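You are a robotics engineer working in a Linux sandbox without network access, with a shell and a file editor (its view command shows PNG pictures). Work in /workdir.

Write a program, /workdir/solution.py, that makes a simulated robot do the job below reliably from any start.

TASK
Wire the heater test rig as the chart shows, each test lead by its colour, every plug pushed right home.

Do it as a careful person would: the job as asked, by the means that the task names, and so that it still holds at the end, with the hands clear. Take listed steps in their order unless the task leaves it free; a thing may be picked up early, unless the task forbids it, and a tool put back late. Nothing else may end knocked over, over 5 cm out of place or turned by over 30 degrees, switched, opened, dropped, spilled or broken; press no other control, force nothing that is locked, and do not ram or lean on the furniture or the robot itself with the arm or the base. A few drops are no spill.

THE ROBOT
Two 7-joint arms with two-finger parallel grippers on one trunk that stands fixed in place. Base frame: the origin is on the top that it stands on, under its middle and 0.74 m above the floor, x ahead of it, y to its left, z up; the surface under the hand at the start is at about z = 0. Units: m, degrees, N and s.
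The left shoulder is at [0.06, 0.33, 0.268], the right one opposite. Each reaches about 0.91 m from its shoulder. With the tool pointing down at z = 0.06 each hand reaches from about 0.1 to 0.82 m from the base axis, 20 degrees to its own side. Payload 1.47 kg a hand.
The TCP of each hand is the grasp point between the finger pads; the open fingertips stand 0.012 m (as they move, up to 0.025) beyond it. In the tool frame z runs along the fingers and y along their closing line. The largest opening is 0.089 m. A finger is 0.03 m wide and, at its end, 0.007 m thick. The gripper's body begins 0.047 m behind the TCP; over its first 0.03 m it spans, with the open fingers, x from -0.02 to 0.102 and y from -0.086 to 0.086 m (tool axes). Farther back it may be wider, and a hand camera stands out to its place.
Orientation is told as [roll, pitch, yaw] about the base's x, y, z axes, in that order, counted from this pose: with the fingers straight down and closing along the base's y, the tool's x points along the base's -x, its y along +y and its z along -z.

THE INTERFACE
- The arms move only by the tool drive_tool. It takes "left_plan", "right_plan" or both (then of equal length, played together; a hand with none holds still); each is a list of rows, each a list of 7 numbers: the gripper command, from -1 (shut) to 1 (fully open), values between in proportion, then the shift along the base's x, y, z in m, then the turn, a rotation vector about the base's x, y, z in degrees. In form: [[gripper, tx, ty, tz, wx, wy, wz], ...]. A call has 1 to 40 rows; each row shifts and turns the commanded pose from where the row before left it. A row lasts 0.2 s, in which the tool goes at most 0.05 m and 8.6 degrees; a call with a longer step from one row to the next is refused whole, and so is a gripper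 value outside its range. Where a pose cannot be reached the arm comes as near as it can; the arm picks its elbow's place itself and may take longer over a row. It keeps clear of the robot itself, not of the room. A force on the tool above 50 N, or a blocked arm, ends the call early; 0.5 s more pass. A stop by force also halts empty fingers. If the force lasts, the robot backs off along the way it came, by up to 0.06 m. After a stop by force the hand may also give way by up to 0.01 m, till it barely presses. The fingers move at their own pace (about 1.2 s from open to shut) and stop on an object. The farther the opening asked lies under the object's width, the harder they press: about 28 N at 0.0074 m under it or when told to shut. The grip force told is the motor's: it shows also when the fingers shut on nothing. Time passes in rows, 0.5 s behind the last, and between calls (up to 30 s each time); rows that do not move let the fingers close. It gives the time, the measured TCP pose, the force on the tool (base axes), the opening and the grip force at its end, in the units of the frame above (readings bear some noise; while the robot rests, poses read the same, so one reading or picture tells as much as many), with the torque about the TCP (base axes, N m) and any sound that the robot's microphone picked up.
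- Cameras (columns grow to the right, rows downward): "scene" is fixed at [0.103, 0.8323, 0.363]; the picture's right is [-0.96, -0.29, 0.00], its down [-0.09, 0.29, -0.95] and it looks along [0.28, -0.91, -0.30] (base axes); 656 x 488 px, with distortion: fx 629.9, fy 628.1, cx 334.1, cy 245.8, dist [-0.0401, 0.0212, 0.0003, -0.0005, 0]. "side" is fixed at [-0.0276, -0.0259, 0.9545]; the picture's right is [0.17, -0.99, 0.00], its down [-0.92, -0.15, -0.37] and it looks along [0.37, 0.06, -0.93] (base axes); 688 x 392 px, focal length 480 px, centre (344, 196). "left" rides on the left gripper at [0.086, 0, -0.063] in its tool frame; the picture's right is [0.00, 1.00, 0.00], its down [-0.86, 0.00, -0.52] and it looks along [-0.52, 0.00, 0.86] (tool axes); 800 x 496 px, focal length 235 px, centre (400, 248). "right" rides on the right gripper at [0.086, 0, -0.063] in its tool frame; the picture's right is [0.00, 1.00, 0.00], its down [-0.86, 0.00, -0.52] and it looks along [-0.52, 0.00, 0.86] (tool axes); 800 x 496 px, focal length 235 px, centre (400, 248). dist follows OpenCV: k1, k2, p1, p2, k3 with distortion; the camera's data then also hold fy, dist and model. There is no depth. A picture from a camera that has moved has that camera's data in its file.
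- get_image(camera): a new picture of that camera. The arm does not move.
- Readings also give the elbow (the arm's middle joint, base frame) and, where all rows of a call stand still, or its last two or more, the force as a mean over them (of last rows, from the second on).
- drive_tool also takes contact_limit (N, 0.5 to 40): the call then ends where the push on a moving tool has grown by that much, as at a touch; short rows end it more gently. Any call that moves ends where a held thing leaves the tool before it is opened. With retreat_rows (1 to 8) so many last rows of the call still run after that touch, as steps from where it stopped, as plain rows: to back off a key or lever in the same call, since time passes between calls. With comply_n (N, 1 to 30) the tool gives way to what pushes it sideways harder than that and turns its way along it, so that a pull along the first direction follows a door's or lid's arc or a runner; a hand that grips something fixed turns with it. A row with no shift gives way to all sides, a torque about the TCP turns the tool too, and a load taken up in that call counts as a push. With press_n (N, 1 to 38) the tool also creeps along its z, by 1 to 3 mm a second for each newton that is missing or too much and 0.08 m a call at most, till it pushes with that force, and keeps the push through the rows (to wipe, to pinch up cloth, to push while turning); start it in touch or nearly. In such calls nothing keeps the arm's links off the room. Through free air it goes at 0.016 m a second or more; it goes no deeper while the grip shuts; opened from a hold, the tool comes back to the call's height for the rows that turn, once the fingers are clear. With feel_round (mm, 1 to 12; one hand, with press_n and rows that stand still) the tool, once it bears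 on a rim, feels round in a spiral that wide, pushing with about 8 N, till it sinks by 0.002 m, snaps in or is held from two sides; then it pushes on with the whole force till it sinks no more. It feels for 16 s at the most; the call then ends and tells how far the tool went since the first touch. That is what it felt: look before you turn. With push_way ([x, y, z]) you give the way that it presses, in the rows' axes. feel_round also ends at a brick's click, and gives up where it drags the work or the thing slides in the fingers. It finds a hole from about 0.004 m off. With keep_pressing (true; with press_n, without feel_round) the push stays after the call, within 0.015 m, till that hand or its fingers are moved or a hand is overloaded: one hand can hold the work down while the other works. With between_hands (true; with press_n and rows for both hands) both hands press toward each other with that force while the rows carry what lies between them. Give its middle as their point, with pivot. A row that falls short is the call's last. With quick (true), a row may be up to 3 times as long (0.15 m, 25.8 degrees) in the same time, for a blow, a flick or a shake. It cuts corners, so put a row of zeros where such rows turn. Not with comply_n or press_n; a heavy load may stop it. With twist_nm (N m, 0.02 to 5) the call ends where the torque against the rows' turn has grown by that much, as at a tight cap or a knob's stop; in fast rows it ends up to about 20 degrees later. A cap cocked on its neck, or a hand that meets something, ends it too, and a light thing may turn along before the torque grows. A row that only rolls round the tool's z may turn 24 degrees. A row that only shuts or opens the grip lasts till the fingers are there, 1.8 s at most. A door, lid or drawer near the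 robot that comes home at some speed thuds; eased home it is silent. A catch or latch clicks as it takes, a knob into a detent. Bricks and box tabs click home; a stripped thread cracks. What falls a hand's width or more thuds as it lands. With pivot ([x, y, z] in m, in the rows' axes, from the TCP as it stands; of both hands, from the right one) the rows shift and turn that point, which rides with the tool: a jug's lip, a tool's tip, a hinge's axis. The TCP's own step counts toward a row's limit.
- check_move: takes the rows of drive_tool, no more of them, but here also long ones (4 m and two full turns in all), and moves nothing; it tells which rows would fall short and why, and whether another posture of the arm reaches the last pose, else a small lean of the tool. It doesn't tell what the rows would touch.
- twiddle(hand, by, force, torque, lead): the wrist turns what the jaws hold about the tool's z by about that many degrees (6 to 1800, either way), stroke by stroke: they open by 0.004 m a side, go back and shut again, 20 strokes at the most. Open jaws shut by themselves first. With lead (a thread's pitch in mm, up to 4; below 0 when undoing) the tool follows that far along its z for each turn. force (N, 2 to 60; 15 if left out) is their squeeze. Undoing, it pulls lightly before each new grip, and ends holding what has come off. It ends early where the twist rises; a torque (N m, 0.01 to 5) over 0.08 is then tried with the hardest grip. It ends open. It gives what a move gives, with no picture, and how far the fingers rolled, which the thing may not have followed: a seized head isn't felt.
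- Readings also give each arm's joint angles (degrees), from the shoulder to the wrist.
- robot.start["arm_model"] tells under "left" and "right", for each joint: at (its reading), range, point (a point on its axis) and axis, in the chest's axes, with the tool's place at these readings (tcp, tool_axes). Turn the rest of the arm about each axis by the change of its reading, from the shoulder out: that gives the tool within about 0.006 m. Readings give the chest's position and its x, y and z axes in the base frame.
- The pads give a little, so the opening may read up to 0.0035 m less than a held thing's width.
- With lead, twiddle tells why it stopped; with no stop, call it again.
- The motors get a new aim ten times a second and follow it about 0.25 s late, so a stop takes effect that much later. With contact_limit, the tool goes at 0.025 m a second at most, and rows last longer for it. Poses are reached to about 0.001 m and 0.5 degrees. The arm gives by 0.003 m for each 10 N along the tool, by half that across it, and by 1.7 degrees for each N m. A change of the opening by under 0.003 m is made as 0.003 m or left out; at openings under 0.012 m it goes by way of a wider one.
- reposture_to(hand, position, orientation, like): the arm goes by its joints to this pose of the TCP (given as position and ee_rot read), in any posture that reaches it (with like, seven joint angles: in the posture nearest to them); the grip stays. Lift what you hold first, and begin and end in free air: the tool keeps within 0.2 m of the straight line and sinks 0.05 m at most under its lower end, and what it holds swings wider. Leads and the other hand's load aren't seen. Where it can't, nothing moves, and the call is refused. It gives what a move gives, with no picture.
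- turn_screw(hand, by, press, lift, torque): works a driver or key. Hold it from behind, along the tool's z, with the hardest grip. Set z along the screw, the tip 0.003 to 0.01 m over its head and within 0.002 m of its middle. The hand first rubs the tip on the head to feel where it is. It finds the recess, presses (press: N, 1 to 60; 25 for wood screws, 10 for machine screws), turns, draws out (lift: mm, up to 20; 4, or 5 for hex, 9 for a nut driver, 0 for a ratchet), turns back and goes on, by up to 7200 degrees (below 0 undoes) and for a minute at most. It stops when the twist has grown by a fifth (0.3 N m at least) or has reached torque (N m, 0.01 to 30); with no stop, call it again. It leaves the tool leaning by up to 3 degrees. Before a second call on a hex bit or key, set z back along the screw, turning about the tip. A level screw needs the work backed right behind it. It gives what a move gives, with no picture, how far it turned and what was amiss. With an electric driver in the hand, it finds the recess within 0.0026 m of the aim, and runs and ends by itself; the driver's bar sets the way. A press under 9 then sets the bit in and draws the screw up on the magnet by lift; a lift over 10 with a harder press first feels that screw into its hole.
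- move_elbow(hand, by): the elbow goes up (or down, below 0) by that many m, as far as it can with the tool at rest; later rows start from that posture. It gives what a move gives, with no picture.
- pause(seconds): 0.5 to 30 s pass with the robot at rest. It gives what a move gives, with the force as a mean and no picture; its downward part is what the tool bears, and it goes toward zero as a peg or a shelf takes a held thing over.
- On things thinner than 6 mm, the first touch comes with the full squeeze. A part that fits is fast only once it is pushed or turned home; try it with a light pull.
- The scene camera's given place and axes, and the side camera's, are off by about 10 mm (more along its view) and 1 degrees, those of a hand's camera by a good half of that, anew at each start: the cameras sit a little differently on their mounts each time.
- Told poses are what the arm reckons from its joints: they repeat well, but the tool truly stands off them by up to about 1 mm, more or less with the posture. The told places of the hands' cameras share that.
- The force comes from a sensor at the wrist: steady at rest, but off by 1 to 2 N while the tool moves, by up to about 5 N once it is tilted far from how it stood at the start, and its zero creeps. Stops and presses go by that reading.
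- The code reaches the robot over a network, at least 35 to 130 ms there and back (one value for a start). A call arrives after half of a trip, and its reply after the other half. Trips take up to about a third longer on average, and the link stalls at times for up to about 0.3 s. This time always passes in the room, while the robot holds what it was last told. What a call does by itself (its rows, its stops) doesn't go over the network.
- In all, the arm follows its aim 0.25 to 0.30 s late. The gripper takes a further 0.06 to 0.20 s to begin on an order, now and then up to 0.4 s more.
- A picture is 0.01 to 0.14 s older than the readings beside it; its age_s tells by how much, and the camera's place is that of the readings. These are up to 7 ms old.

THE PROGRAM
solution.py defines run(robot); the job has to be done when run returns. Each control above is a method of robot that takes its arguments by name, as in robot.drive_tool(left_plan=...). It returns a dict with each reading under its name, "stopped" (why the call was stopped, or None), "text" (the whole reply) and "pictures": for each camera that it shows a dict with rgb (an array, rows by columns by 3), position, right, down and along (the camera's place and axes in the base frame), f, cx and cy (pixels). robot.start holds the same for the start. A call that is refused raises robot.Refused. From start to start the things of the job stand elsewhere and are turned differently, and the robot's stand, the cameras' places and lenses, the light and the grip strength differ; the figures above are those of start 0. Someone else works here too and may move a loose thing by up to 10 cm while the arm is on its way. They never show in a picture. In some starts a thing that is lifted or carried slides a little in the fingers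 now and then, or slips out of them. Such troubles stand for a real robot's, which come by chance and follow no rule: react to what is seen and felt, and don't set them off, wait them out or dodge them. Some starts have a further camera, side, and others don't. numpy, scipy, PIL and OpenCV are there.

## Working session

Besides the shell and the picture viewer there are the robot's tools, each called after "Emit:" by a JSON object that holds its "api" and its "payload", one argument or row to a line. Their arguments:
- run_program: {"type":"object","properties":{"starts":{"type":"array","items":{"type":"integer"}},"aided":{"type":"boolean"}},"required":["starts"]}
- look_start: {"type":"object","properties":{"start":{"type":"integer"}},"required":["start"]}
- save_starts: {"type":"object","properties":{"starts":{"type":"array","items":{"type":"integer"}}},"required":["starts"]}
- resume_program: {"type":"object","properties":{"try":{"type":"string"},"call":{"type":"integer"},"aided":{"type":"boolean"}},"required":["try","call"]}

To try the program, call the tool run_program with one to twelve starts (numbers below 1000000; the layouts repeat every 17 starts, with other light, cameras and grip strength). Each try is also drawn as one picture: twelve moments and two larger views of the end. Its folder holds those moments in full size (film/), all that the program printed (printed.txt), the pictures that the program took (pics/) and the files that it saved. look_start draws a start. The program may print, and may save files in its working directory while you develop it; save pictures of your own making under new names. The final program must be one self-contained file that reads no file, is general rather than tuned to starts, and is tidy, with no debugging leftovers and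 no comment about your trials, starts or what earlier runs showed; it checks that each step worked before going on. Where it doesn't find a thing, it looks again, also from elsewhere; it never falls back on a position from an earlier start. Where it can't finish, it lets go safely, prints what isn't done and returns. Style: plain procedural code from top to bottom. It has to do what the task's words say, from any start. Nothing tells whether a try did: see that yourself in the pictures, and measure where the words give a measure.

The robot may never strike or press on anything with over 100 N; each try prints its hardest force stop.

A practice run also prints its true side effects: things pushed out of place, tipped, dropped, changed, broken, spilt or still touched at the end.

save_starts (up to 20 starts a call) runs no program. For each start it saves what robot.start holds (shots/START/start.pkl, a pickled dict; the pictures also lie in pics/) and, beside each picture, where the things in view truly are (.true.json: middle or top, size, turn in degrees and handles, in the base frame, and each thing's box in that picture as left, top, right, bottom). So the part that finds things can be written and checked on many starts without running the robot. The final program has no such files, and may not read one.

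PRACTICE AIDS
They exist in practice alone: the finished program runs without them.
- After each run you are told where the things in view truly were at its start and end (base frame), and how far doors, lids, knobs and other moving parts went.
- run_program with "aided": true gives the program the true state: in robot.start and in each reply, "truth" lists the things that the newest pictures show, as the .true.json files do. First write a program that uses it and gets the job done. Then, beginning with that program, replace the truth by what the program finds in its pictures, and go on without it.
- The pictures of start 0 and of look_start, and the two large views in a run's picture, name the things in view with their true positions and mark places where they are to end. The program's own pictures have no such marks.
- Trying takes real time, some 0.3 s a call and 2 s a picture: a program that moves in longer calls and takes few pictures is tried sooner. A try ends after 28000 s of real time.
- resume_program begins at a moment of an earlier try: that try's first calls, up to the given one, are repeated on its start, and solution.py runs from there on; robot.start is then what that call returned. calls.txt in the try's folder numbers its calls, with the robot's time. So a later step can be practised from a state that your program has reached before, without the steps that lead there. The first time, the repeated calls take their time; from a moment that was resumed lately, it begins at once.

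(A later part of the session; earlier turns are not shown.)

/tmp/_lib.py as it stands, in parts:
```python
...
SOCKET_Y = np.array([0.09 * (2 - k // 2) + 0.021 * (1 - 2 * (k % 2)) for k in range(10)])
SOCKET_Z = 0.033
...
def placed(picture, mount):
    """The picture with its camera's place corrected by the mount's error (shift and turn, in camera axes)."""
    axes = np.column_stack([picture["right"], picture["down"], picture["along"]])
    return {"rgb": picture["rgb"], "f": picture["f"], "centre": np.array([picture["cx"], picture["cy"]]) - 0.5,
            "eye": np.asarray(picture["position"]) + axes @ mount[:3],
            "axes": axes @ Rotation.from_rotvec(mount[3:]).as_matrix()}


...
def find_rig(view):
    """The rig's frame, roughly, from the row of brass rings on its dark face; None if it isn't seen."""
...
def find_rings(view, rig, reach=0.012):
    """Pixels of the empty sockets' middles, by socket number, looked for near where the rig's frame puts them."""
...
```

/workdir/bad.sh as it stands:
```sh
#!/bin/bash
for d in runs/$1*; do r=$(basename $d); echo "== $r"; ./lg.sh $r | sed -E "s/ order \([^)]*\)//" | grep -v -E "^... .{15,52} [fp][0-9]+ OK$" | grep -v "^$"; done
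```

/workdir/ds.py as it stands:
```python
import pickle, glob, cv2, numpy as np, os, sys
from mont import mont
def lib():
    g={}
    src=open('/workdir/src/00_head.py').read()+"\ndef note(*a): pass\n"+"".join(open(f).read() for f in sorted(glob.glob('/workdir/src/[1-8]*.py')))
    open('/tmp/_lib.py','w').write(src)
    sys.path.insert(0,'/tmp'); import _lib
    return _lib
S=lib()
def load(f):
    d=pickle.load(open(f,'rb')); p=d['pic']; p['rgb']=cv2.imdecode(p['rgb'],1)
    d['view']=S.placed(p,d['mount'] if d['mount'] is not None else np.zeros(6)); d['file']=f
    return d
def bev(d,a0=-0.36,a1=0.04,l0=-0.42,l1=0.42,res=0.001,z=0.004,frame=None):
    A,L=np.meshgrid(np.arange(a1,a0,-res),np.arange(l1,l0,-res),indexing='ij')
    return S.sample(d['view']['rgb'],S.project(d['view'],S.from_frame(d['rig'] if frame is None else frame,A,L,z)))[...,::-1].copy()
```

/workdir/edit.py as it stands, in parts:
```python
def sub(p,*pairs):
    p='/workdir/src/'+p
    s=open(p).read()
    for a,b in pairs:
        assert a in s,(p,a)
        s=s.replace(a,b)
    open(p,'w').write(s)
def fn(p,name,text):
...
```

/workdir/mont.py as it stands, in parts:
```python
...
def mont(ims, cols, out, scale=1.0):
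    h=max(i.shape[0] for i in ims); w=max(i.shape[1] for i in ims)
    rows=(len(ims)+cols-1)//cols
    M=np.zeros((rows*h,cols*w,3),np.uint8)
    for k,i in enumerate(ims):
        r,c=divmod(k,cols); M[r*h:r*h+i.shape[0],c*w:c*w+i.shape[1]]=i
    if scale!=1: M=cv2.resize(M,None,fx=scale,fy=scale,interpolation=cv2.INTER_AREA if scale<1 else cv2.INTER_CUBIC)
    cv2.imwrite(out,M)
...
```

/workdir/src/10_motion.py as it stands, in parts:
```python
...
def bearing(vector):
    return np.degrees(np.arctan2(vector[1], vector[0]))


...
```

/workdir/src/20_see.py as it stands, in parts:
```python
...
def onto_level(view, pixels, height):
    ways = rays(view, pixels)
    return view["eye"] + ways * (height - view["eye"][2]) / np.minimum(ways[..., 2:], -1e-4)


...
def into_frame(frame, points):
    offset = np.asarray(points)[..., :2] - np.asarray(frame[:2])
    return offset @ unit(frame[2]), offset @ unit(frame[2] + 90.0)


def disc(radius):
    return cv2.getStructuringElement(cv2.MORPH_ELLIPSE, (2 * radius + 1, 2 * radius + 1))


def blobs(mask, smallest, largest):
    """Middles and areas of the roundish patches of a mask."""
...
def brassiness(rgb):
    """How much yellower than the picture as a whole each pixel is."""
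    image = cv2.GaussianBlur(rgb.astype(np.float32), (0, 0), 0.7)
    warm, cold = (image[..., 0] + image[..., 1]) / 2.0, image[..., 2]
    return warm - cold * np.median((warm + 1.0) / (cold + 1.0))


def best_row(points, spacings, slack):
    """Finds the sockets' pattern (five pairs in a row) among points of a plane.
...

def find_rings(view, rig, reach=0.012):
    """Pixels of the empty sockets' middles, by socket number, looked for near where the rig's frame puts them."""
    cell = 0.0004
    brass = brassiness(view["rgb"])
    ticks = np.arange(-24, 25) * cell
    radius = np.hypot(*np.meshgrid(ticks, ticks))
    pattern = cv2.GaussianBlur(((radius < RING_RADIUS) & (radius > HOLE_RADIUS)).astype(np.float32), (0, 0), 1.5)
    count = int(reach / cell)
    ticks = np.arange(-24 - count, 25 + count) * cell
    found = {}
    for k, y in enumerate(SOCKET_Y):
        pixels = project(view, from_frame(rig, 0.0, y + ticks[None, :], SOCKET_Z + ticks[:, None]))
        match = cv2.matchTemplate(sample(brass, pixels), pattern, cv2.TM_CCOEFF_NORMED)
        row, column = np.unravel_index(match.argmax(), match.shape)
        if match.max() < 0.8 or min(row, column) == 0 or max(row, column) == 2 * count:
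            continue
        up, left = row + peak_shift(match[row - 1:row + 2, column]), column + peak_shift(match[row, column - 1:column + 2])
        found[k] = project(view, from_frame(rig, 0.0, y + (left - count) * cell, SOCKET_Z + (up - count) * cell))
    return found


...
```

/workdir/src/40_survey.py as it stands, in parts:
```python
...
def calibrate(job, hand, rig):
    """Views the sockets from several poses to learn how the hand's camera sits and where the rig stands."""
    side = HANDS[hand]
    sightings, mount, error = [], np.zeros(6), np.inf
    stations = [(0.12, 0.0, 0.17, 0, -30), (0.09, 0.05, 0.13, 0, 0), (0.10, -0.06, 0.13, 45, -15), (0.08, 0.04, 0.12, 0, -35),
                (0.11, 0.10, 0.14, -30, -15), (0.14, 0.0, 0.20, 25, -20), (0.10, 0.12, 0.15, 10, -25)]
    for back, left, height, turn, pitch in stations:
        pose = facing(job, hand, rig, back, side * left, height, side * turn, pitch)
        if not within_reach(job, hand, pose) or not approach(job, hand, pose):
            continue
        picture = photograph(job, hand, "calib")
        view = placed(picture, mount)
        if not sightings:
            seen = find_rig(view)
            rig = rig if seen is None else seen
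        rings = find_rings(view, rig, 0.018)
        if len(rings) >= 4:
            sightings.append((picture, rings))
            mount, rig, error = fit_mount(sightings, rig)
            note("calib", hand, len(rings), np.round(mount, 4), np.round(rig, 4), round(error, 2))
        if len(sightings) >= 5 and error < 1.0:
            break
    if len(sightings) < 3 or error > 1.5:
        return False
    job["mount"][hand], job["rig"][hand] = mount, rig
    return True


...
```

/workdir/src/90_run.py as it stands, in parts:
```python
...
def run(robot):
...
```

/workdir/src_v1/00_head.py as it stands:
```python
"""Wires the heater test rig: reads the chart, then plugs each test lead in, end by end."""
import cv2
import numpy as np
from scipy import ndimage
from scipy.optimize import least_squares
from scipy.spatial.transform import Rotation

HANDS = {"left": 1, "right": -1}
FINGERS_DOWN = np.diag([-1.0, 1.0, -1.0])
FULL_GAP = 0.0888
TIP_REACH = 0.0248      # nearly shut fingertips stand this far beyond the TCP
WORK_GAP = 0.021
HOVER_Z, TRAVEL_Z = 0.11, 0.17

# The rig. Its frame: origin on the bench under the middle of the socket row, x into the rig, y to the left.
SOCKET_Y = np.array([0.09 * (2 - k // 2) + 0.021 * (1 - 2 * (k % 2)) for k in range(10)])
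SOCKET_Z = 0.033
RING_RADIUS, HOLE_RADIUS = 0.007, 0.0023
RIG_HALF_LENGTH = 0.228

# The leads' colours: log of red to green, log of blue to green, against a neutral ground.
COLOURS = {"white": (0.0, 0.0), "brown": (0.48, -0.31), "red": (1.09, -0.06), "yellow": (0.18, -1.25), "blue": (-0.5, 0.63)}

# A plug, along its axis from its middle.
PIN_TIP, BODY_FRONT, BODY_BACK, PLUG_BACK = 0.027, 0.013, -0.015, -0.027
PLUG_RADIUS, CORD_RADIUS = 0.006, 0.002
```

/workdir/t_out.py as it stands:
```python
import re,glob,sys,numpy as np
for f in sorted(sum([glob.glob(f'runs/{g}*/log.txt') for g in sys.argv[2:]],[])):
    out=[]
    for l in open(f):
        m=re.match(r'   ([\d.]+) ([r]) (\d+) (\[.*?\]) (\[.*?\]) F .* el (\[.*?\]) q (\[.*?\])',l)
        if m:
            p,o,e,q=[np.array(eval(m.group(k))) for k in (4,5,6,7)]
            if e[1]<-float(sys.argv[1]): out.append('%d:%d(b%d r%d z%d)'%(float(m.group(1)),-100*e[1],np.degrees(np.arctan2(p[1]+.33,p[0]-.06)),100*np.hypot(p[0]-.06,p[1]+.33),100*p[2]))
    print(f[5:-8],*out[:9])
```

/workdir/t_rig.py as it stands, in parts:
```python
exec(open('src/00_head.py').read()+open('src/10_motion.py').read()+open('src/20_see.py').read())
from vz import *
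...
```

Emit:
{"api": "run_program", "payload": {
  "starts": [51,52,53,55,56,60,61,62,63,64,65,83]
}}

```text
start 51: the program ran to its end; ended at 896 s after 462 calls; force stops 0; side effects: none; picture: runs/017_start51/film.png
truly, at the start (base frame, m): white test lead middle [0.363, 0.032, 0.003]; white banana plug middle [0.396, 0.218, 0.006], turned 13.0 degrees; white banana plug middle [0.329, -0.154, 0.006], turned 112.0 degrees; brown test lead middle [0.318, 0.034, 0.003]; brown banana plug middle [0.344, 0.221, 0.006], turned 145.0 degrees; brown banana plug middle [0.294, -0.154, 0.006], turned 10.0 degrees; blue test lead middle [0.328, -0.048, 0.003]; blue banana plug middle [0.353, 0.139, 0.006], turned 41.0 degrees; blue banana plug middle [0.302, -0.236, 0.006], turned 131.0 degrees; yellow test lead middle [0.287, 0.139, 0.003]; yellow banana plug middle [0.323, 0.325, 0.006], turned 147.0 degrees; yellow banana plug middle [0.253, -0.046, 0.006], turned 15.0 degrees; red test lead middle [0.178, 0.103, 0.003]; red banana plug middle [0.215, 0.288, 0.006], turned 12.0 degrees; red banana plug middle [0.139, -0.082, 0.006], turned 137.0 degrees; scrap tray middle [0.446, 0.377, 0.013], turned -98.0 degrees
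truly, at the end (base frame, m): white test lead middle [0.307, 0.026, 0.019]; white banana plug middle [0.378, -0.094, 0.032], turned -9.0 degrees; white banana plug middle [0.407, 0.126, 0.032], turned 83.0 degrees; brown test lead middle [0.304, 0.118, 0.018]; brown banana plug middle [0.395, 0.037, 0.032], turned 55.0 degrees; brown banana plug middle [0.412, 0.174, 0.032], turned 101.0 degrees; blue test lead middle [0.31, 0.162, 0.014]; blue banana plug middle [0.418, 0.215, 0.032], turned 65.0 degrees; blue banana plug middle [0.401, 0.084, 0.032], turned -149.0 degrees; yellow test lead middle [0.277, -0.105, 0.015]; yellow banana plug middle [0.383, -0.053, 0.032], turned 9.0 degrees; yellow banana plug middle [0.366, -0.183, 0.032], turned -140.0 degrees; red test lead middle [0.281, -0.06, 0.018]; red banana plug middle [0.389, -0.004, 0.032], turned -180.0 degrees; red banana plug middle [0.37, -0.142, 0.032], turned -141.0 degrees

start 52: the program ran to its end; ended at 1072 s after 548 calls; force stops 0; side effects: none; picture: runs/017_start52/film.png
truly, at the start (base frame, m): white test lead middle [0.326, -0.192, 0.003]; white banana plug middle [0.351, -0.005, 0.006], turned 15.0 degrees; white banana plug middle [0.3, -0.379, 0.006], turned 114.0 degrees; brown test lead middle [0.309, -0.086, 0.003]; brown banana plug middle [0.344, 0.099, 0.006], turned 139.0 degrees; brown banana plug middle [0.275, -0.272, 0.006], turned 9.0 degrees; blue test lead middle [0.245, -0.234, 0.003]; blue banana plug middle [0.281, -0.049, 0.006], turned 30.0 degrees; blue banana plug middle [0.208, -0.42, 0.006], turned 134.0 degrees; yellow test lead middle [0.212, -0.045, 0.003]; yellow banana plug middle [0.201, 0.143, 0.006], turned 149.0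 degrees; yellow banana plug middle [0.223, -0.234, 0.006], turned 9.0 degrees; red test lead middle [0.19, -0.046, 0.004]; red banana plug middle [0.247, 0.134, 0.006], turned 164.0 degrees; red banana plug middle [0.152, -0.23, 0.006], turned -5.0 degrees; wiring chart middle [0.594, -0.192, 0.133], turned -98.0 degrees
truly, at the end (base frame, m): white test lead middle [0.292, -0.153, 0.015]; white banana plug middle [0.391, -0.053, 0.032], turned -97.0 degrees; white banana plug middle [0.362, -0.273, 0.032], turned -109.0 degrees; brown test lead middle [0.288, -0.063, 0.016]; brown banana plug middle [0.379, -0.142, 0.032], turned 67.0 degrees; brown banana plug middle [0.396, -0.005, 0.032], turned 132.0 degrees; blue test lead middle [0.295, -0.015, 0.016]; blue banana plug middle [0.403, 0.037, 0.032], turned 84.0 degrees; blue banana plug middle [0.386, -0.094, 0.032], turned 140.0 degrees; yellow test lead middle [0.267, -0.304, 0.019]; yellow banana plug middle [0.367, -0.231, 0.032], turned 65.0 degrees; yellow banana plug middle [0.35, -0.362, 0.032], turned -148.0 degrees; red test lead middle [0.267, -0.238, 0.015]; red banana plug middle [0.355, -0.32, 0.032], turned 82.0 degrees; red banana plug middle [0.374, -0.183, 0.032], turned 82.0 degrees

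start 53: the program ran to its end; ended at 1041 s after 514 calls; force stops 0; side effects: none; picture: runs/017_start53/film.png
truly, at the start (base frame, m): white test lead middle [0.369, -0.088, 0.003]; white banana plug middle [0.325, 0.095, 0.006], turned 36.0 degrees; white banana plug middle [0.412, -0.273, 0.006], turned 135.0 degrees; brown test lead middle [0.322, 0.002, 0.003]; brown banana plug middle [0.302, 0.19, 0.006], turned 156.0 degrees; brown banana plug middle [0.344, -0.186, 0.006], turned 26.0 degrees; blue test lead middle [0.283, -0.018, 0.003]; blue banana plug middle [0.256, 0.169, 0.006], turned 56.0 degrees; blue banana plug middle [0.308, -0.206, 0.006], turned 146.0 degrees; yellow test lead middle [0.255, 0.095, 0.003]; yellow banana plug middle [0.231, 0.282, 0.006], turned 165.0 degrees; yellow banana plug middle [0.282, -0.093, 0.006], turned 33.0 degrees; red test lead middle [0.186, -0.091, 0.003]; red banana plug middle [0.184, 0.098, 0.006], turned 24.0 degrees; red banana plug middle [0.186, -0.28, 0.006], turned 149.0 degrees; wiring chart middle [0.612, 0.003, 0.133], turned -82.0 degrees
truly, at the end (base frame, m): white test lead middle [0.309, -0.002, 0.014]; white banana plug middle [0.378, 0.12, 0.032], turned 84.0 degrees; white banana plug middle [0.409, -0.1, 0.032], turned 107.0 degrees; brown test lead middle [0.282, 0.083, 0.016]; brown banana plug middle [0.391, 0.031, 0.032], turned -61.0 degrees; brown banana plug middle [0.371, 0.167, 0.032], turned -153.0 degrees; blue test lead middle [0.277, 0.13, 0.015]; blue banana plug middle [0.384, 0.078, 0.032], turned 92.0 degrees; blue banana plug middle [0.366, 0.209, 0.032], turned 127.0 degrees; yellow test lead middle [0.315, -0.139, 0.014];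 yellow banana plug middle [0.402, -0.058, 0.032], turned 73.0 degrees; yellow banana plug middle [0.421, -0.189, 0.032], turned -152.0 degrees; red test lead middle [0.309, -0.093, 0.017]; red banana plug middle [0.416, -0.147, 0.032], turned 89.0 degrees; red banana plug middle [0.397, -0.01, 0.032], turned -43.0 degrees

start 55: the program ran to its end; ended at 914 s after 470 calls; force stops 0; side effects: none; picture: runs/017_start55/film.png
truly, at the start (base frame, m): white test lead middle [0.294, -0.19, 0.003]; white banana plug middle [0.32, -0.004, 0.006], turned 3.0 degrees; white banana plug middle [0.286, -0.379, 0.006], turned 85.0 degrees; brown test lead middle [0.283, -0.077, 0.003]; brown banana plug middle [0.309, 0.11, 0.006], turned 106.0 degrees; brown banana plug middle [0.259, -0.265, 0.006], turned 10.0 degrees; blue test lead middle [0.243, -0.014, 0.003]; blue banana plug middle [0.282, 0.171, 0.006], turned 36.0 degrees; blue banana plug middle [0.203, -0.198, 0.006], turned 126.0 degrees; yellow test lead middle [0.187, -0.116, 0.003]; yellow banana plug middle [0.21, 0.072, 0.006], turned 151.0 degrees; yellow banana plug middle [0.166, -0.304, 0.006], turned 19.0 degrees; red test lead middle [0.142, 0.016, 0.003]; red banana plug middle [0.13, 0.204, 0.006], turned 27.0 degrees; red banana plug middle [0.152, -0.173, 0.006], turned 152.0 degrees; wiring chart middle [0.56, -0.157, 0.133], turned -97.0 degrees
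truly, at the end (base frame, m): white test lead middle [0.256, -0.102, 0.013]; white banana plug middle [0.325, -0.222, 0.032], turned 80.0 degrees; white banana plug middle [0.354, -0.002, 0.032], turned 84.0 degrees; brown test lead middle [0.251, -0.01, 0.015]; brown banana plug middle [0.341, -0.091, 0.032], turned 76.0 degrees; brown banana plug middle [0.36, 0.046, 0.032], turned 110.0 degrees; blue test lead middle [0.257, 0.037, 0.016]; blue banana plug middle [0.365, 0.087, 0.032], turned 64.0 degrees; blue banana plug middle [0.348, -0.044, 0.032], turned 59.0 degrees; yellow test lead middle [0.229, -0.249, 0.024]; yellow banana plug middle [0.332, -0.181, 0.032], turned 76.0 degrees; yellow banana plug middle [0.315, -0.312, 0.032], turned -27.0 degrees; red test lead middle [0.231, -0.188, 0.015]; red banana plug middle [0.337, -0.133, 0.032], turned 95.0 degrees; red banana plug middle [0.32, -0.27, 0.032], turned -106.0 degrees

start 56: the program ran to its end; ended at 924 s after 450 calls; force stops 0; side effects: none; picture: runs/017_start56/film.png
truly, at the start (base frame, m): white test lead middle [0.353, 0.048, 0.003]; white banana plug middle [0.31, 0.232, 0.006], turned 36.0 degrees; white banana plug middle [0.396, -0.136, 0.006], turned 135.0 degrees; brown test lead middle [0.286, 0.03, 0.004]; brown banana plug middle [0.237, 0.211, 0.006], turned 179.0 degrees; brown banana plug middle [0.293, -0.157, 0.006], turned -15.0 degrees; blue test lead middle [0.336, -0.096, 0.003]; blue banana plug middle [0.253, 0.074, 0.006], turned 63.0 degrees; blue banana plug middle [0.417, -0.267, 0.006], turned 146.0 degrees; yellow test lead middle [0.229, -0.118, 0.003]; yellow banana plug middle [0.148, 0.052, 0.006], turned -156.0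 degrees; yellow banana plug middle [0.312, -0.288, 0.006], turned 34.0 degrees; red test lead middle [0.191, 0.042, 0.004]; red banana plug middle [0.161, 0.229, 0.006], turned 24.0 degrees; red banana plug middle [0.215, -0.146, 0.006], turned -84.0 degrees; wiring chart middle [0.602, 0.041, 0.133], turned -76.0 degrees
truly, at the end (base frame, m): white test lead middle [0.309, -0.029, 0.014]; white banana plug middle [0.417, -0.117, 0.032], turned 102.0 degrees; white banana plug middle [0.364, 0.098, 0.032], turned 105.0 degrees; brown test lead middle [0.27, 0.056, 0.018]; brown banana plug middle [0.386, 0.011, 0.032], turned 137.0 degrees; brown banana plug middle [0.351, 0.145, 0.032], turned 159.0 degrees; blue test lead middle [0.261, 0.098, 0.015]; blue banana plug middle [0.343, 0.186, 0.032], turned 93.0 degrees; blue banana plug middle [0.374, 0.058, 0.032], turned 126.0 degrees; yellow test lead middle [0.328, -0.165, 0.014]; yellow banana plug middle [0.407, -0.076, 0.032], turned 51.0 degrees; yellow banana plug middle [0.439, -0.205, 0.032], turned -148.0 degrees; red test lead middle [0.315, -0.121, 0.017]; red banana plug middle [0.396, -0.03, 0.032], turned -88.0 degrees; red banana plug middle [0.429, -0.164, 0.032], turned -101.0 degrees

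start 60: the program ran to its end; ended at 995 s after 520 calls; force stops 0; side effects: none; picture: runs/017_start60/film.png
truly, at the start (base frame, m): white test lead middle [0.316, -0.168, 0.004]; white banana plug middle [0.317, 0.02, 0.006], turned 176.0 degrees; white banana plug middle [0.334, -0.357, 0.006], turned 3.0 degrees; brown test lead middle [0.335, -0.101, 0.007]; brown banana plug middle [0.35, 0.086, 0.006], turned 4.0 degrees; brown banana plug middle [0.302, -0.286, 0.006], turned 176.0 degrees; blue test lead middle [0.291, -0.078, 0.003]; blue banana plug middle [0.305, 0.11, 0.006], turned 36.0 degrees; blue banana plug middle [0.276, -0.267, 0.006], turned 142.0 degrees; yellow test lead middle [0.189, -0.043, 0.003]; yellow banana plug middle [0.153, 0.142, 0.006], turned 170.0 degrees; yellow banana plug middle [0.226, -0.229, 0.006], turned 36.0 degrees; red test lead middle [0.164, -0.149, 0.003]; red banana plug middle [0.109, 0.031, 0.006], turned 64.0 degrees; red banana plug middle [0.188, -0.335, 0.006], turned 80.0 degrees; wiring chart middle [0.596, -0.102, 0.133], turned -89.0 degrees
truly, at the end (base frame, m): white test lead middle [0.291, -0.107, 0.014]; white banana plug middle [0.372, 0.006, 0.032], turned 75.0 degrees; white banana plug middle [0.378, -0.216, 0.032], turned 92.0 degrees; brown test lead middle [0.275, -0.022, 0.015]; brown banana plug middle [0.371, 0.054, 0.032], turned -88.0 degrees; brown banana plug middle [0.374, -0.084, 0.032], turned -89.0 degrees; blue test lead middle [0.271, 0.03, 0.016]; blue banana plug middle [0.37, 0.096, 0.032], turned 85.0 degrees; blue banana plug middle [0.373, -0.036, 0.032], turned -89.0 degrees; yellow test lead middle [0.279, -0.241, 0.015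]; yellow banana plug middle [0.38, -0.306, 0.032], turned 64.0 degrees; yellow banana plug middle [0.377, -0.174, 0.032], turned -159.0 degrees; red test lead middle [0.279, -0.198, 0.018]; red banana plug middle [0.379, -0.264, 0.032], turned 54.0 degrees; red banana plug middle [0.376, -0.126, 0.032], turned 55.0 degrees

start 61: the program ran to its end; ended at 1589 s after 785 calls; force stops 0; side effects: none; picture: runs/017_start61/film.png
truly, at the start (base frame, m): white test lead middle [0.334, -0.008, 0.003]; white banana plug middle [0.384, 0.174, 0.006], turned 17.0 degrees; white banana plug middle [0.284, -0.191, 0.006], turned 72.0 degrees; brown test lead middle [0.282, -0.049, 0.003]; brown banana plug middle [0.355, 0.125, 0.006], turned 81.0 degrees; brown banana plug middle [0.228, -0.229, 0.006], turned 13.0 degrees; blue test lead middle [0.295, 0.063, 0.003]; blue banana plug middle [0.351, 0.244, 0.006], turned 40.0 degrees; blue banana plug middle [0.238, -0.117, 0.006], turned 108.0 degrees; yellow test lead middle [0.214, -0.029, 0.003]; yellow banana plug middle [0.267, 0.152, 0.006], turned 141.0 degrees; yellow banana plug middle [0.162, -0.211, 0.006], turned 9.0 degrees; red test lead middle [0.231, 0.094, 0.003]; red banana plug middle [0.297, 0.271, 0.006], turned 3.0 degrees; red banana plug middle [0.164, -0.082, 0.006], turned 128.0 degrees; wiring chart middle [0.611, 0.037, 0.133], turned -104.0 degrees
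truly, at the end (base frame, m): white test lead middle [0.294, 0.037, 0.014]; white banana plug middle [0.348, -0.092, 0.032], turned 70.0 degrees; white banana plug middle [0.403, 0.123, 0.032], turned 78.0 degrees; brown test lead middle [0.299, 0.124, 0.015]; brown banana plug middle [0.38, 0.036, 0.032], turned 70.0 degrees; brown banana plug middle [0.414, 0.17, 0.032], turned -169.0 degrees; blue test lead middle [0.332, 0.191, 0.019]; blue banana plug middle [0.393, 0.082, 0.032], turned 63.0 degrees; blue banana plug middle [0.426, 0.21, 0.032], turned -121.0 degrees; yellow test lead middle [0.246, -0.091, 0.015]; yellow banana plug middle [0.358, -0.051, 0.032], turned 6.0 degrees; yellow banana plug middle [0.326, -0.179, 0.032], turned 165.0 degrees; red test lead middle [0.258, -0.048, 0.015]; red banana plug middle [0.336, -0.139, 0.032], turned 75.0 degrees; red banana plug middle [0.369, -0.005, 0.032], turned -121.0 degrees

start 62: the program ran to its end; ended at 880 s after 461 calls; force stops 0; side effects: none; picture: runs/017_start62/film.png
truly, at the start (base frame, m): white test lead middle [0.343, 0.036, 0.003]; white banana plug middle [0.346, 0.225, 0.006], turned 22.0 degrees; white banana plug middle [0.339, -0.153, 0.006], turned 121.0 degrees; brown test lead middle [0.299, 0.055, 0.003]; brown banana plug middle [0.299, 0.245, 0.006], turned 140.0 degrees; brown banana plug middle [0.302, -0.134, 0.006], turned 47.0 degrees; blue test lead middle [0.309, 0.156, 0.003]; blue banana plug middle [0.307, 0.345, 0.006], turned 61.0 degrees; blue banana plug middle [0.308, -0.033, 0.006], turned 137.0 degrees; yellow test lead middle [0.254, 0.038, 0.003]; yellow banana plug middle [0.245, 0.226, 0.006], turned 161.0 degrees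; yellow banana plug middle [0.265, -0.151, 0.006], turned 28.0 degrees; red test lead middle [0.163, 0.111, 0.003]; red banana plug middle [0.147, 0.299, 0.006], turned 28.0 degrees; red banana plug middle [0.177, -0.078, 0.006], turned 153.0 degrees; wiring chart middle [0.589, 0.038, 0.133], turned -92.0 degrees
truly, at the end (base frame, m): white test lead middle [0.284, 0.05, 0.014]; white banana plug middle [0.373, 0.157, 0.032], turned 86.0 degrees; white banana plug middle [0.364, -0.065, 0.032], turned 141.0 degrees; brown test lead middle [0.272, 0.141, 0.017]; brown banana plug middle [0.369, 0.067, 0.032], turned 31.0 degrees; brown banana plug middle [0.375, 0.205, 0.032], turned -155.0 degrees; blue test lead middle [0.274, 0.182, 0.016]; blue banana plug middle [0.377, 0.247, 0.032], turned -60.0 degrees; blue banana plug middle [0.371, 0.115, 0.032], turned 111.0 degrees; yellow test lead middle [0.266, -0.086, 0.015]; yellow banana plug middle [0.366, -0.023, 0.032], turned 11.0 degrees; yellow banana plug middle [0.362, -0.155, 0.032], turned -179.0 degrees; red test lead middle [0.265, -0.041, 0.017]; red banana plug middle [0.367, 0.025, 0.032], turned 68.0 degrees; red banana plug middle [0.363, -0.113, 0.032], turned -172.0 degrees

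start 63: the program ran to its end; ended at 1033 s after 511 calls; force stops 0; side effects: none; picture: runs/017_start63/film.png
truly, at the start (base frame, m): white test lead middle [0.312, -0.1, 0.003]; white banana plug middle [0.322, 0.086, 0.006], turned -82.0 degrees; white banana plug middle [0.274, -0.285, 0.006], turned 123.0 degrees; brown test lead middle [0.288, -0.017, 0.003]; brown banana plug middle [0.324, 0.164, 0.006], turned -11.0 degrees; brown banana plug middle [0.27, -0.205, 0.006], turned -7.0 degrees; blue test lead middle [0.303, -0.019, 0.006]; blue banana plug middle [0.373, 0.157, 0.006], turned 159.0 degrees; blue banana plug middle [0.236, -0.196, 0.006], turned -23.0 degrees; yellow test lead middle [0.222, -0.026, 0.003]; yellow banana plug middle [0.25, 0.161, 0.006], turned 149.0 degrees; yellow banana plug middle [0.195, -0.213, 0.006], turned 17.0 degrees; red test lead middle [0.174, -0.046, 0.003]; red banana plug middle [0.211, 0.14, 0.006], turned 12.0 degrees; red banana plug middle [0.135, -0.231, 0.006], turned 137.0 degrees; wiring chart middle [0.586, -0.092, 0.133], turned -99.0 degrees
truly, at the end (base frame, m): white test lead middle [0.288, -0.025, 0.014]; white banana plug middle [0.355, -0.146, 0.032], turned -25.0 degrees; white banana plug middle [0.388, 0.073, 0.032], turned 96.0 degrees; brown test lead middle [0.286, 0.069, 0.018]; brown banana plug middle [0.375, -0.016, 0.032], turned -35.0 degrees; brown banana plug middle [0.396, 0.121, 0.032], turned -134.0 degrees; blue test lead middle [0.295, 0.112, 0.014]; blue banana plug middle [0.382, 0.032, 0.032], turned 81.0 degrees; blue banana plug middle [0.402, 0.162, 0.032], turned 81.0 degrees; yellow test lead middle [0.254, -0.156, 0.015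]; yellow banana plug middle [0.362, -0.105, 0.032], turned 34.0 degrees; yellow banana plug middle [0.342, -0.235, 0.032], turned -118.0 degrees; red test lead middle [0.261, -0.112, 0.017]; red banana plug middle [0.348, -0.194, 0.032], turned 70.0 degrees; red banana plug middle [0.369, -0.057, 0.032], turned -154.0 degrees

start 64: the program ran to its end; ended at 1070 s after 527 calls; force stops 0; side effects: none; picture: runs/017_start64/film.png
truly, at the start (base frame, m): white test lead middle [0.301, -0.124, 0.003]; white banana plug middle [0.321, 0.064, 0.006], turned 17.0 degrees; white banana plug middle [0.278, -0.311, 0.006], turned 115.0 degrees; brown test lead middle [0.293, 0.004, 0.003]; brown banana plug middle [0.335, 0.188, 0.006], turned 137.0 degrees; brown banana plug middle [0.252, -0.181, 0.006], turned 7.0 degrees; blue test lead middle [0.252, -0.068, 0.003]; blue banana plug middle [0.294, 0.116, 0.006], turned 35.0 degrees; blue banana plug middle [0.208, -0.252, 0.006], turned 125.0 degrees; yellow test lead middle [0.198, 0.042, 0.003]; yellow banana plug middle [0.285, 0.206, 0.006], turned 167.0 degrees; yellow banana plug middle [0.099, -0.118, 0.006], turned 122.0 degrees; red test lead middle [0.206, -0.042, 0.004]; red banana plug middle [0.197, 0.141, 0.006], turned -70.0 degrees; red banana plug middle [0.138, -0.212, 0.006], turned 136.0 degrees; wiring chart middle [0.573, -0.095, 0.133], turned -104.0 degrees
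truly, at the end (base frame, m): white test lead middle [0.276, -0.024, 0.017]; white banana plug middle [0.333, -0.15, 0.032], turned 66.0 degrees; white banana plug middle [0.386, 0.066, 0.032], turned 82.0 degrees; brown test lead middle [0.286, 0.068, 0.013]; brown banana plug middle [0.397, 0.112, 0.032], turned 55.0 degrees; brown banana plug middle [0.364, -0.022, 0.032], turned -105.0 degrees; blue test lead middle [0.296, 0.102, 0.017]; blue banana plug middle [0.376, 0.025, 0.032], turned -105.0 degrees; blue banana plug middle [0.406, 0.153, 0.032], turned -141.0 degrees; yellow test lead middle [0.23, -0.149, 0.015]; yellow banana plug middle [0.311, -0.237, 0.032], turned 65.0 degrees; yellow banana plug middle [0.343, -0.109, 0.032], turned -33.0 degrees; red test lead middle [0.242, -0.107, 0.014]; red banana plug middle [0.321, -0.196, 0.032], turned 71.0 degrees; red banana plug middle [0.353, -0.062, 0.032], turned 77.0 degrees

start 65: the program ran to its end; ended at 1068 s after 530 calls; force stops 0; side effects: none; picture: runs/017_start65/film.png
truly, at the start (base frame, m): white test lead middle [0.346, 0.012, 0.004]; white banana plug middle [0.308, 0.196, 0.006], turned 10.0 degrees; white banana plug middle [0.4, -0.169, 0.006], turned -77.0 degrees; brown test lead middle [0.364, -0.074, 0.003]; brown banana plug middle [0.336, 0.11, 0.006], turned -165.0 degrees; brown banana plug middle [0.365, -0.262, 0.006], turned 16.0 degrees; blue test lead middle [0.277, -0.057, 0.003]; blue banana plug middle [0.264, 0.132, 0.006], turned 61.0 degrees; blue banana plug middle [0.291, -0.245, 0.006], turned 129.0 degrees; yellow test lead middle [0.251, 0.089, 0.003]; yellow banana plug middle [0.263, 0.278, 0.006], turned 153.0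 degrees; yellow banana plug middle [0.241, -0.1, 0.006], turned 23.0 degrees; red test lead middle [0.205, -0.072, 0.003]; red banana plug middle [0.163, 0.112, 0.006], turned 36.0 degrees; red banana plug middle [0.244, -0.257, 0.006], turned 161.0 degrees; wiring chart middle [0.595, 0.005, 0.133], turned -82.0 degrees
truly, at the end (base frame, m): white test lead middle [0.293, -0.036, 0.015]; white banana plug middle [0.392, -0.135, 0.032], turned 92.0 degrees; white banana plug middle [0.362, 0.085, 0.032], turned 111.0 degrees; brown test lead middle [0.269, 0.066, 0.012]; brown banana plug middle [0.374, -0.004, 0.032], turned -82.0 degrees; brown banana plug middle [0.356, 0.132, 0.032], turned -82.0 degrees; blue test lead middle [0.261, 0.096, 0.016]; blue banana plug middle [0.368, 0.043, 0.032], turned 96.0 degrees; blue banana plug middle [0.35, 0.174, 0.032], turned -132.0 degrees; yellow test lead middle [0.298, -0.172, 0.015]; yellow banana plug middle [0.386, -0.093, 0.032], turned 69.0 degrees; yellow banana plug middle [0.404, -0.224, 0.032], turned -99.0 degrees; red test lead middle [0.292, -0.128, 0.019]; red banana plug middle [0.399, -0.183, 0.032], turned -82.0 degrees; red banana plug middle [0.38, -0.046, 0.032], turned -82.0 degrees

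start 83: the program ran to its end; ended at 1718 s after 777 calls; force stops 0; side effects: none; picture: runs/017_start83/film.png
truly, at the start (base frame, m): white test lead middle [0.472, -0.319, 0.003]; white banana plug middle [0.383, -0.153, 0.006], turned 51.0 degrees; white banana plug middle [0.561, -0.486, 0.006], turned 150.0 degrees; brown test lead middle [0.359, -0.225, 0.003]; brown banana plug middle [0.271, -0.057, 0.006], turned 178.0 degrees; brown banana plug middle [0.448, -0.392, 0.006], turned 48.0 degrees; blue test lead middle [0.425, -0.399, 0.003]; blue banana plug middle [0.325, -0.239, 0.006], turned 71.0 degrees; blue banana plug middle [0.528, -0.557, 0.006], turned 159.0 degrees; yellow test lead middle [0.316, -0.254, 0.003]; yellow banana plug middle [0.223, -0.09, 0.006], turned -178.0 degrees; yellow banana plug middle [0.412, -0.418, 0.006], turned 64.0 degrees; red test lead middle [0.379, -0.467, 0.003]; red banana plug middle [0.276, -0.309, 0.006], turned 56.0 degrees; red banana plug middle [0.482, -0.626, 0.006], turned -179.0 degrees; scrap tray middle [0.285, 0.054, 0.013], turned -59.0 degrees
truly, at the end (base frame, m): white test lead middle [0.396, -0.305, 0.014]; white banana plug middle [0.411, -0.166, 0.032], turned 24.0 degrees; white banana plug middle [0.526, -0.356, 0.032], turned 129.0 degrees; brown test lead middle [0.332, -0.23, 0.015]; brown banana plug middle [0.386, -0.125, 0.032], turned 104.0 degrees; brown banana plug middle [0.457, -0.244, 0.032], turned -61.0 degrees; blue test lead middle [0.315, -0.199, 0.016]; blue banana plug middle [0.433, -0.202, 0.032], turned 82.0 degrees; blue banana plug middle [0.365, -0.089, 0.032], turned 164.0 degrees; yellow test lead middle [0.452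, -0.427, 0.015]; yellow banana plug middle [0.572, -0.433, 0.032], turned 78.0 degrees; yellow banana plug middle [0.504, -0.32, 0.032], turned 168.0 degrees; red test lead middle [0.428, -0.387, 0.015]; red banana plug middle [0.551, -0.397, 0.032], turned 121.0 degrees; red banana plug middle [0.478, -0.28, 0.032], turned 132.0 degrees
```

```bash
cd /workdir; cp -r src src_v4; grep -l "truly" -r runs/017_start83 | head; cat runs/017*/printed.txt | head -5; sed -i 's/| grep -v "^\$"/| grep -v -E "^(...)?$" | sed -E "s#( [0-9]+\/-?[0-9.]+){10}# CHK#"/' bad.sh; ./bad.sh 017 | grep -v -E "[fp][0-9]+ OK CHK$" | cut -c1-170; python3 t_out.py 0.42 017 | awk 'NF>1'
```

```text
== 017_start51
== 017_start52
012 blu0 Ld c0.0 t 11.6 0.5 fly 0 160 feel -1.3 off [ 9.8 -0 -2.2] tipped 4 12.9 p14 OK
016 whi7 Rd c0.6 >d-4 t 11.6 2 lay [ -60 -300 -88.8]
018 whi7 Rd c0.3 t 11.6 0 fly 7 90 feel 3.5 off [ 8.9 -1.1 -0.7] P 25 1.2 F p18 OK
020 whi2 Ld c2.2 m2.2 t 11.2 7.2 lay [-252 100 83.7]
026 bro1 Ld c2.0 m1.8 t 12.4 3.5 lay [-264 180 88.9]
== 017_start53
012 whi2 Rd c0.1 >d-20 m0.4 t 11.5 2.6 lay [-168 60 93.7 ] !!100.9: the held thing left the to
016 whi2 Ld c0.3 t 11.5 0.4 feel -1 off [ 8.3 0.1 -2.9] tipped 5 9.6 p19 OK
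028 yel6 Ld c1.4 >d-4 m1.6 t 11.5 4.1 lay [ -192 -60 155 ]
030 yel6 Ld c2.9 >d-20 m2.1 t 11.5 3.8 lay [-168 -20 85.4 ]
== 017_start55
022 yel9 Ld c1.2 >d-4 m0.7 t 11.6 3.8 lay [-204 160 94]
== 017_start56
016 blu0 Ld c0.0 t 11.6 0.4 fly 0 50 feel -0.3 off [ 10.3 0.8 -1.9] tipped 3 14.2 p14 OK
== 017_start60
026 yel6 Ld c2.1 m2.0 t 12.3 3.8 lay [-180 20 91.7]
030 red5 Lr c3.9 >r-37 t 6.7 0.2 lay [ -216 140 109 ]
034 red5 Ld c1.8 m1.2 t 11.5 3.8 lay [-216 80 95.1 ]
== 017_start61
016 whi7 Lr c3.2 >r-8 m0.1 t 11.5 0.5 lay [ -228 -20 -92.6]
018 whi7 Lr c3.2 >r-8 t 11.5 0.8 lay [ -228 -120 -59.6]
020 whi7 Lr c3.5 >r0 t 12.4 1.1 lay [ -216 -80 -60.8]
026 bro4 Lr c4.2 >r12 m0.8 t 12.4 1.1 lay [ -228 -40 -87.1]
028 bro4 Lr c4.1 >r-47 t 3.2 0.2 lay [ -240 40 -104]
030 bro4 Lr c4.7 >r12 t 11.5 0.8 lay [ -216 0 -93.3]
032 bro4 Lr c4.4 >r-47 t 3.2 0.3 lay [ -252 20 -77.2]
034 bro4 Lr c5.7 >r-47 t 3.2 0.5 lay [ -204 60 -102] REF
036 bro4 Lr c4.5 >r0 t 11.5 0.1 lay [ -216 -60 -51.9]
038 bro4 Lr c3.7 >r-8 t 11.5 0.1 lay [ -252 0 -93.8]
040 bro4 Lr c7.0 >r-47 t 3.2 0.5 lay [ -216 40 -92.5] REF
042 bro4 Lr c6.3 >r12 t 11.5 -0.1 lay [ -204 -100 -56.8]
044 bro4 Lr c6.1 >r12 m0.2 t 11.5 0.5 lay [ -204 -40 -78.2]
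046 bro4 Lr c6.6 >r8 t 11.5 0.4 lay [ -72 -40 -91.9]
048 bro4 Ld c2.4 >d-4 m1.5 t 11.5 4.1 lay [ -84 -20 -10.1]
060 yel9 Lr c4.3 >r-37 t 6.7 1.2 lay [ -96 -220 -53.2]
== 017_start62
== 017_start63
018 blu3 Rd c0.5 >d-20 m0.4 t 11.6 3.1 lay [ -240 80 -97.3]
== 017_start64
012 whi2 Rd c0.0 m1.3 t 11.6 3.3 lay [-228 60 96.6]
022 blu3 Lr c4.1 >r-37 t 6.9 -0.2 lay [ -96 -140 -47.6]
026 blu3 Rd c0.1 >r4 t 11.6 1 lay [ -228 20 106]
== 017_start65
014 whi2 Ld c0.4 t 11.5 0.1 REF feel 4 off [ 10.7 0.1 -1.7] P 22 2.2 F p22 OK
016 bro4 Ld c0.4 r8 t 11.9 -0.5 fly 1 50 lay [ -84 -240 -101]
026 yel9 Rd c0.0 t 11.5 0.5 fly 9 30 feel 0.4 off [ 8.2 -0.5 -1.4] P 22 1.3 F p16 OK
028 yel6 Ld c2.0 m1.8 t 11.9 4.3 lay [ -252 -40 106]
== 017_start83
 REF REF REF REF REF
012 whi7 Rd c0.3 r8 t 12.1 0.6 fly 7 280 feel 4.3 off [ 9.9 0.2 -0.2] P 23 -1 F p15 OK
018 bro4 Rr c3.2 >r-8 t 11.7 0.1 lay [ -216 -40 -41.9]
020 bro4 Rr c3.3 >r-8 t 11.7 0.4 lay [ -228 -60 -44.1]
022 bro4 Rr c4.9 >r12 t 12.1 1.1 lay [ -216 -100 -48.7]
024 bro4 Rr c5.3 >r12 t 12.3 0 lay [ -168 80 -69.6]
026 bro4 Ld c0.5
027 bro4 Ld c3.9
028 bro4 Lr c6.5 >r-157 t 3.5 -0.4 lay [ -192 180 -105]
030 bro4 Ld c0.8 REF
031 bro4 Ld c4.7 REF
032 bro4 Ld c8.7 REF
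033 bro4 Ld c12.7 REF
039 blu3 Rr c6.7 >r-8 m1.9 t 11.7 3.9 lay [ -84 60 -58.2]
041 blu3 Ld c0.1 t 11.7 0.1 feel 2.4 off [ 5.8 -0.5 1 ] lay [ -168 120 -81.1]
046 bro4 Lr c7.1
053 yel9 Rr c3.0 >r-8 t 11.7 0 lay [ -228 -220 -58.5 ]
057 bro4 Rr c4.1 >r12 t 12.1 0 lay [ -228 -80 -55.8]
059 bro4 Rr c4.9 >r-37 t 7.3 0.2 lay [ -228 -20 -38.6]
017_start53 73:43(b42 r33 z17)
017_start56 78:46(b41 r33 z17) 657:48(b18 r39 z12) 659:49(b18 r39 z17)
017_start83 398:44(b31 r37 z16) 802:43(b34 r27 z24) 1178:43(b34 r27 z24) 1300:44(b-41 r43 z2) 1302:44(b-41 r43 z2) 1314:46(b-34 r40 z9) 1317:50(b-34 r40 z2) 1319:50(b-34 r40 z2) 1320:46(b-34 r40 z12)
```

```bash
cd /workdir && for r in 017_start61; do grep -v "^shot" runs/$r/log.txt | sed -E 's/ F \[[^]]*\] gap [0-9.]+//; s/, /,/g' | cut -c1-130 | sed -n '26,58p' | grep -v " [lr] [1-9] "; done; for d in runs/01[67]*; do echo -n "${d:14} "; for h in left right; do echo -n "$(grep -c "^calib $h" $d/log.txt):$(grep "^calib $h" $d/log.txt | tail -1 | awk '{print $NF}') "; done; done
```

```text
   37.2 l 0 [0.3009,0.0603,0.1298] [0.2,-25.2,-29.6] el [-0.03,0.35,0.55] q [28,-26,27,168,3,13,-157] reposture  
calib left 7 [-0.0013  0.0035 -0.0106  0.0004 -0.0032  0.0152] [  0.3861   0.0123 -14.4221] 0.3
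   43.2 l 0 [0.3382,0.0244,0.2805] [-0.3,-55.0,-14.1] el [-0.17,0.31,0.46] q [5,-56,58,161,21,14,-148] reposture  
chart 10.0 
   48.8 l 0 [0.3548,0.3307,0.6106] [-0.3,-0.1,44.9] el [0.09,0.3,0.56] q [-68,-11,49,52,12,134,-146] reposture  
   52.6 r 0 [0.2697,0.0422,0.1695] [-0.1,-29.8,-14.4] el [0.07,-0.3,0.56] q [62,-4,11,135,-37,54,-69] reposture  
   57.3 r 0 [0.2802,-0.0135,0.1503] [0.1,-14.9,-14.1] el [0.03,-0.32,0.56] q [34,-14,27,146,-12,43,-96] reposture  
   60.9 r 0 [0.2902,-0.0689,0.13] [0.1,0.2,-13.7] el [0.0,-0.31,0.56] q [13,-18,36,150,15,46,-130] reposture  
   63.6 r 0 [0.3007,-0.0134,0.1298] [0.0,-5.3,-28.7] el [0.06,-0.3,0.56] q [32,-6,23,141,-4,44,-94] reposture  
   66.3 r 0 [0.3113,0.0419,0.1299] [-0.1,-9.7,-43.5] el [0.1,-0.26,0.56] q [49,5,11,128,-14,50,-68] reposture  
   75.5 r 0 [0.2961,-0.0303,0.1293] [0.1,-25.1,1.5] el [0.01,-0.33,0.56] q [27,-18,32,156,-26,28,-100] reposture  
   76.8 r 0 [0.2968,-0.0302,0.1295] [0.2,-25.0,2.0] el [-0.04,-0.3,0.55] q [8,-24,54,157,-4,25,-117] reposture  
   80.5 r 0 [0.2753,-0.0553,0.1404] [0.1,-15.2,16.6] el [-0.08,-0.32,0.53] q [10,-34,50,159,28,36,-160] reposture  
calib right 6 [-0.     -0.0151  0.0058  0.0056  0.0006  0.0008] [  0.3768   0.0199 -14.143 ] 0.15
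   86.7 r 0 [0.269,0.0484,0.1998] [0.1,-20.0,-38.3] el [0.07,-0.28,0.56] q [31,-1,39,123,-20,66,-62] reposture  
   88.1 r 0 [0.2691,0.0483,0.2002] [0.1,-20.0,-38.4] el [0.07,-0.28,0.56] q [31,-1,39,123,-20,66,-62] reposture  
50 5:0.29 5:0.27 54 5:0.25 5:0.31 57 5:0.15 5:0.21 58 5:0.16 5:0.17 59 5:0.2 5:0.22 66 4:0.23 7:4.21 51 5:0.2 5:0.15 52 5:0.18 5:0.26 53 5:0.4 5:0.17 55 5:0.25 5:0.22 56 5:0.28 5:0.42 60 5:0.32 5:0.25 61 5:0.3 2:0.14 62 5:0.27 5:0.25 63 5:0.22 5:0.2 64 5:0.14 5:0.2 65 5:0.46 5:0.53 83 4:0.25 5:0.3 
```

```bash
cd /workdir && cat > /tmp/c.py <<'EOF'
import sys; sys.path.insert(0,'/workdir')
from ds import *
np.set_printoptions(suppress=True,linewidth=200)
ims=[]
for f in sorted(glob.glob('runs/017_start61/*calib*'))[5:]:
    d=load(f); view=S.placed(d['pic'],np.zeros(6)); rig=S.find_rig(view)
    print(f[-14:],None if rig is None else rig.round(3),len(S.find_rings(view,np.array([.3861,.0123,-14.42]),0.018)), None if rig is None else len(S.find_rings(view,rig,0.018)))
    ims.append(d['pic']['rgb'][60:330,::,::-1].copy())
mont(ims[:2],2,'v/a.png')
EOF
python3 /tmp/c.py
```

```text
p007_calib.pkl [  0.389  -0.042 -13.765] 10 3
p008_calib.pkl [  0.406   0.017 -13.246] 5 0
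p009_calib.pkl None 8 None
p010_calib.pkl None 10 None
p011_calib.pkl None 7 None
p012_calib.pkl [  0.399   0.007 -13.914] 9 6
p013_calib.pkl [  0.406   0.019 -13.25 ] 9 0
```

View /workdir/v/a.png

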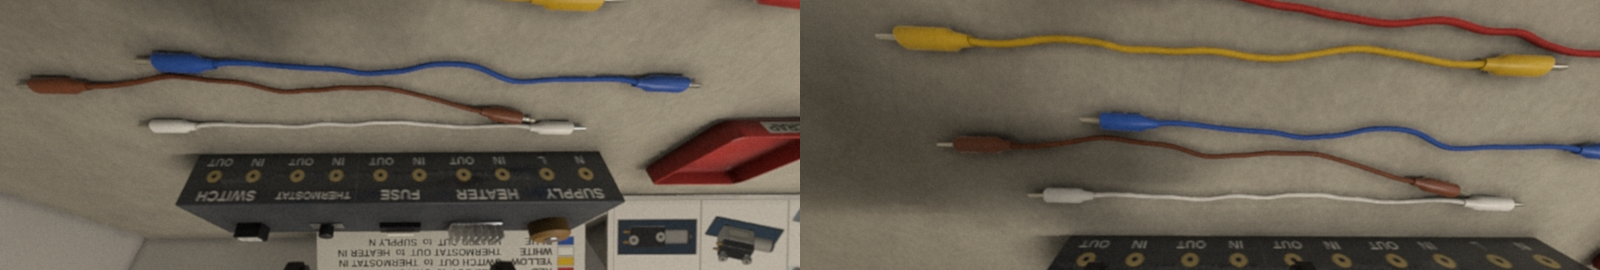

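```bash
cd /workdir && cat > /tmp/e4.py <<'EOF'
import sys; sys.path.insert(0,'/workdir')
from edit import *
fn('20_see.py','find_rig','''
def find_rig(view, guesses=()):
    """The rig's frame, roughly, from the row of brass rings on its dark face; None if it isn't seen."""
    brass = brassiness(view["rgb"])
    grey = cv2.GaussianBlur(view["rgb"].astype(np.float32).mean(2), (0, 0), 1.0)
    ground = cv2.morphologyEx(grey, cv2.MORPH_OPEN, disc(9))
    rise = cv2.morphologyEx(brass, cv2.MORPH_TOPHAT, disc(12)) / (ground + 10.0)
    frames = list(guesses)
    for level in (0.8, 0.6, 0.45, 0.3, 0.2):
        mask = ndimage.binary_fill_holes((rise > level) & (ground < 0.75 * np.median(grey)))
        spots = onto_level(view, blobs(mask, 12, 700)[0], SOCKET_Z)[:, :2]
        spots = spots[np.linalg.norm(spots, axis=1) < 1.0]
        score, middle, step = best_row(spots, (0.9, 1.1), 0.008) if 7 <= len(spots) <= 60 else (0.0, None, None)
        if score > 6.5:
            frames += [np.array([*middle + shift * step, bearing(step) - 90.0]) for shift in (0.0, -0.045, 0.045, -0.09, 0.09)]
    counts = [len(find_rings(view, frame)) for frame in frames]
    return frames[np.argmax(counts)] if max(counts, default=0) == len(SOCKET_Y) else None
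''')
sub('20_see.py',('def find_rings(view, rig, reach=0.012):','def find_rings(view, rig):'),('    cell = 0.0004\n','    cell, count = 0.0004, 45\n'),('    count = int(reach / cell)\n',''))
sub('40_survey.py',('find_rings(view, rig, 0.018)','find_rings(view, rig)'),('seen = find_rig(view)','seen = find_rig(view, [rig])'))
EOF
python3 /tmp/e4.py && cat > t_rig2.py <<'EOF'
from ds import *
import time
from multiprocessing import Pool
cv2.setNumThreads(1)
def one(run):
    ov=sorted(glob.glob(run+'/*over*'))
    if not ov: return ''
    true=load(ov[-1])['rig']; out=[]
    ds=[load(f) for f in sorted(glob.glob(run+'/p*search*')+glob.glob(run+'/p*calib*'))]
    seen=set()
    for d in ds:
        if 'calib' in d['file']:
            if d['hand'] in seen: continue
            seen.add(d['hand'])
        t=time.time(); v=S.placed(d['pic'],np.zeros(6)); r=S.find_rig(v); c='s' if 'search' in d['file'] else 'c'
        if r is None: out.append(c+'-%d'%len(S.find_rings(v,true)))
        else:
            a,l=S.into_frame(true,r); out.append(c+('' if abs(a)<0.012 and abs(l)<0.015 else '(%d,%d)'%(a*1e3,l*1e3)))
    return run[14:]+':'+','.join(out)
with Pool(4) as p: print(*p.map(one,[r for r in sorted(glob.glob('runs/0*_start*')) if int(r[5:8])>=6]))
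EOF
time python3 t_rig2.py
```

```text
0:s-7,c,c 1:s,c,c-8 10:s-7,c,c 11:s,c,c 15:s-0,s-3,c-9,c(-15,3) 16:s,c,c 6:s,c(-13,4),c 7:s-6,c,c 8:s,c,c 0:s-7,c,c 11:s,c,c 15:s-0,s-3,c-9,c(-14,2) 2:s-8,c,c 3:s,c,c 8:s,c,c     17:s,c,c 18:s,c(-13,2),c-8 23:s,c,c 25:s(12,-6),c(16,-7),c 28:s,c,c 29:s-10,c,c 30:s-10,c,c 32:s-0,s-3,c-8,c  17:s,c,c 18:s,c(-12,1),c 23:s,c,c 25:s-10,c(15,-7),c 38:s,c,c 40:s-9,c,c 41:s-8,c,c 42:s,c,c 46:s-9,c,c 49:s-1,s-5,c-9,c-9 50:s,c,c 54:s,c,c 57:s-9,c,c 58:s-6,c,c 59:s,c,c  51:s-9,c,c 52:s,c,c(16,5) 53:s,c,c 55:s,c,c 56:s-8,c,c 60:s,c,c 61:s-7,c,c-10 62:s,c,c 63:s,c,c 64:s,c,c 65:s,c,c 83:s-0,s-3,c-9,c
real	0m33.119s
user	0m58.034s
sys	0m4.799s
```

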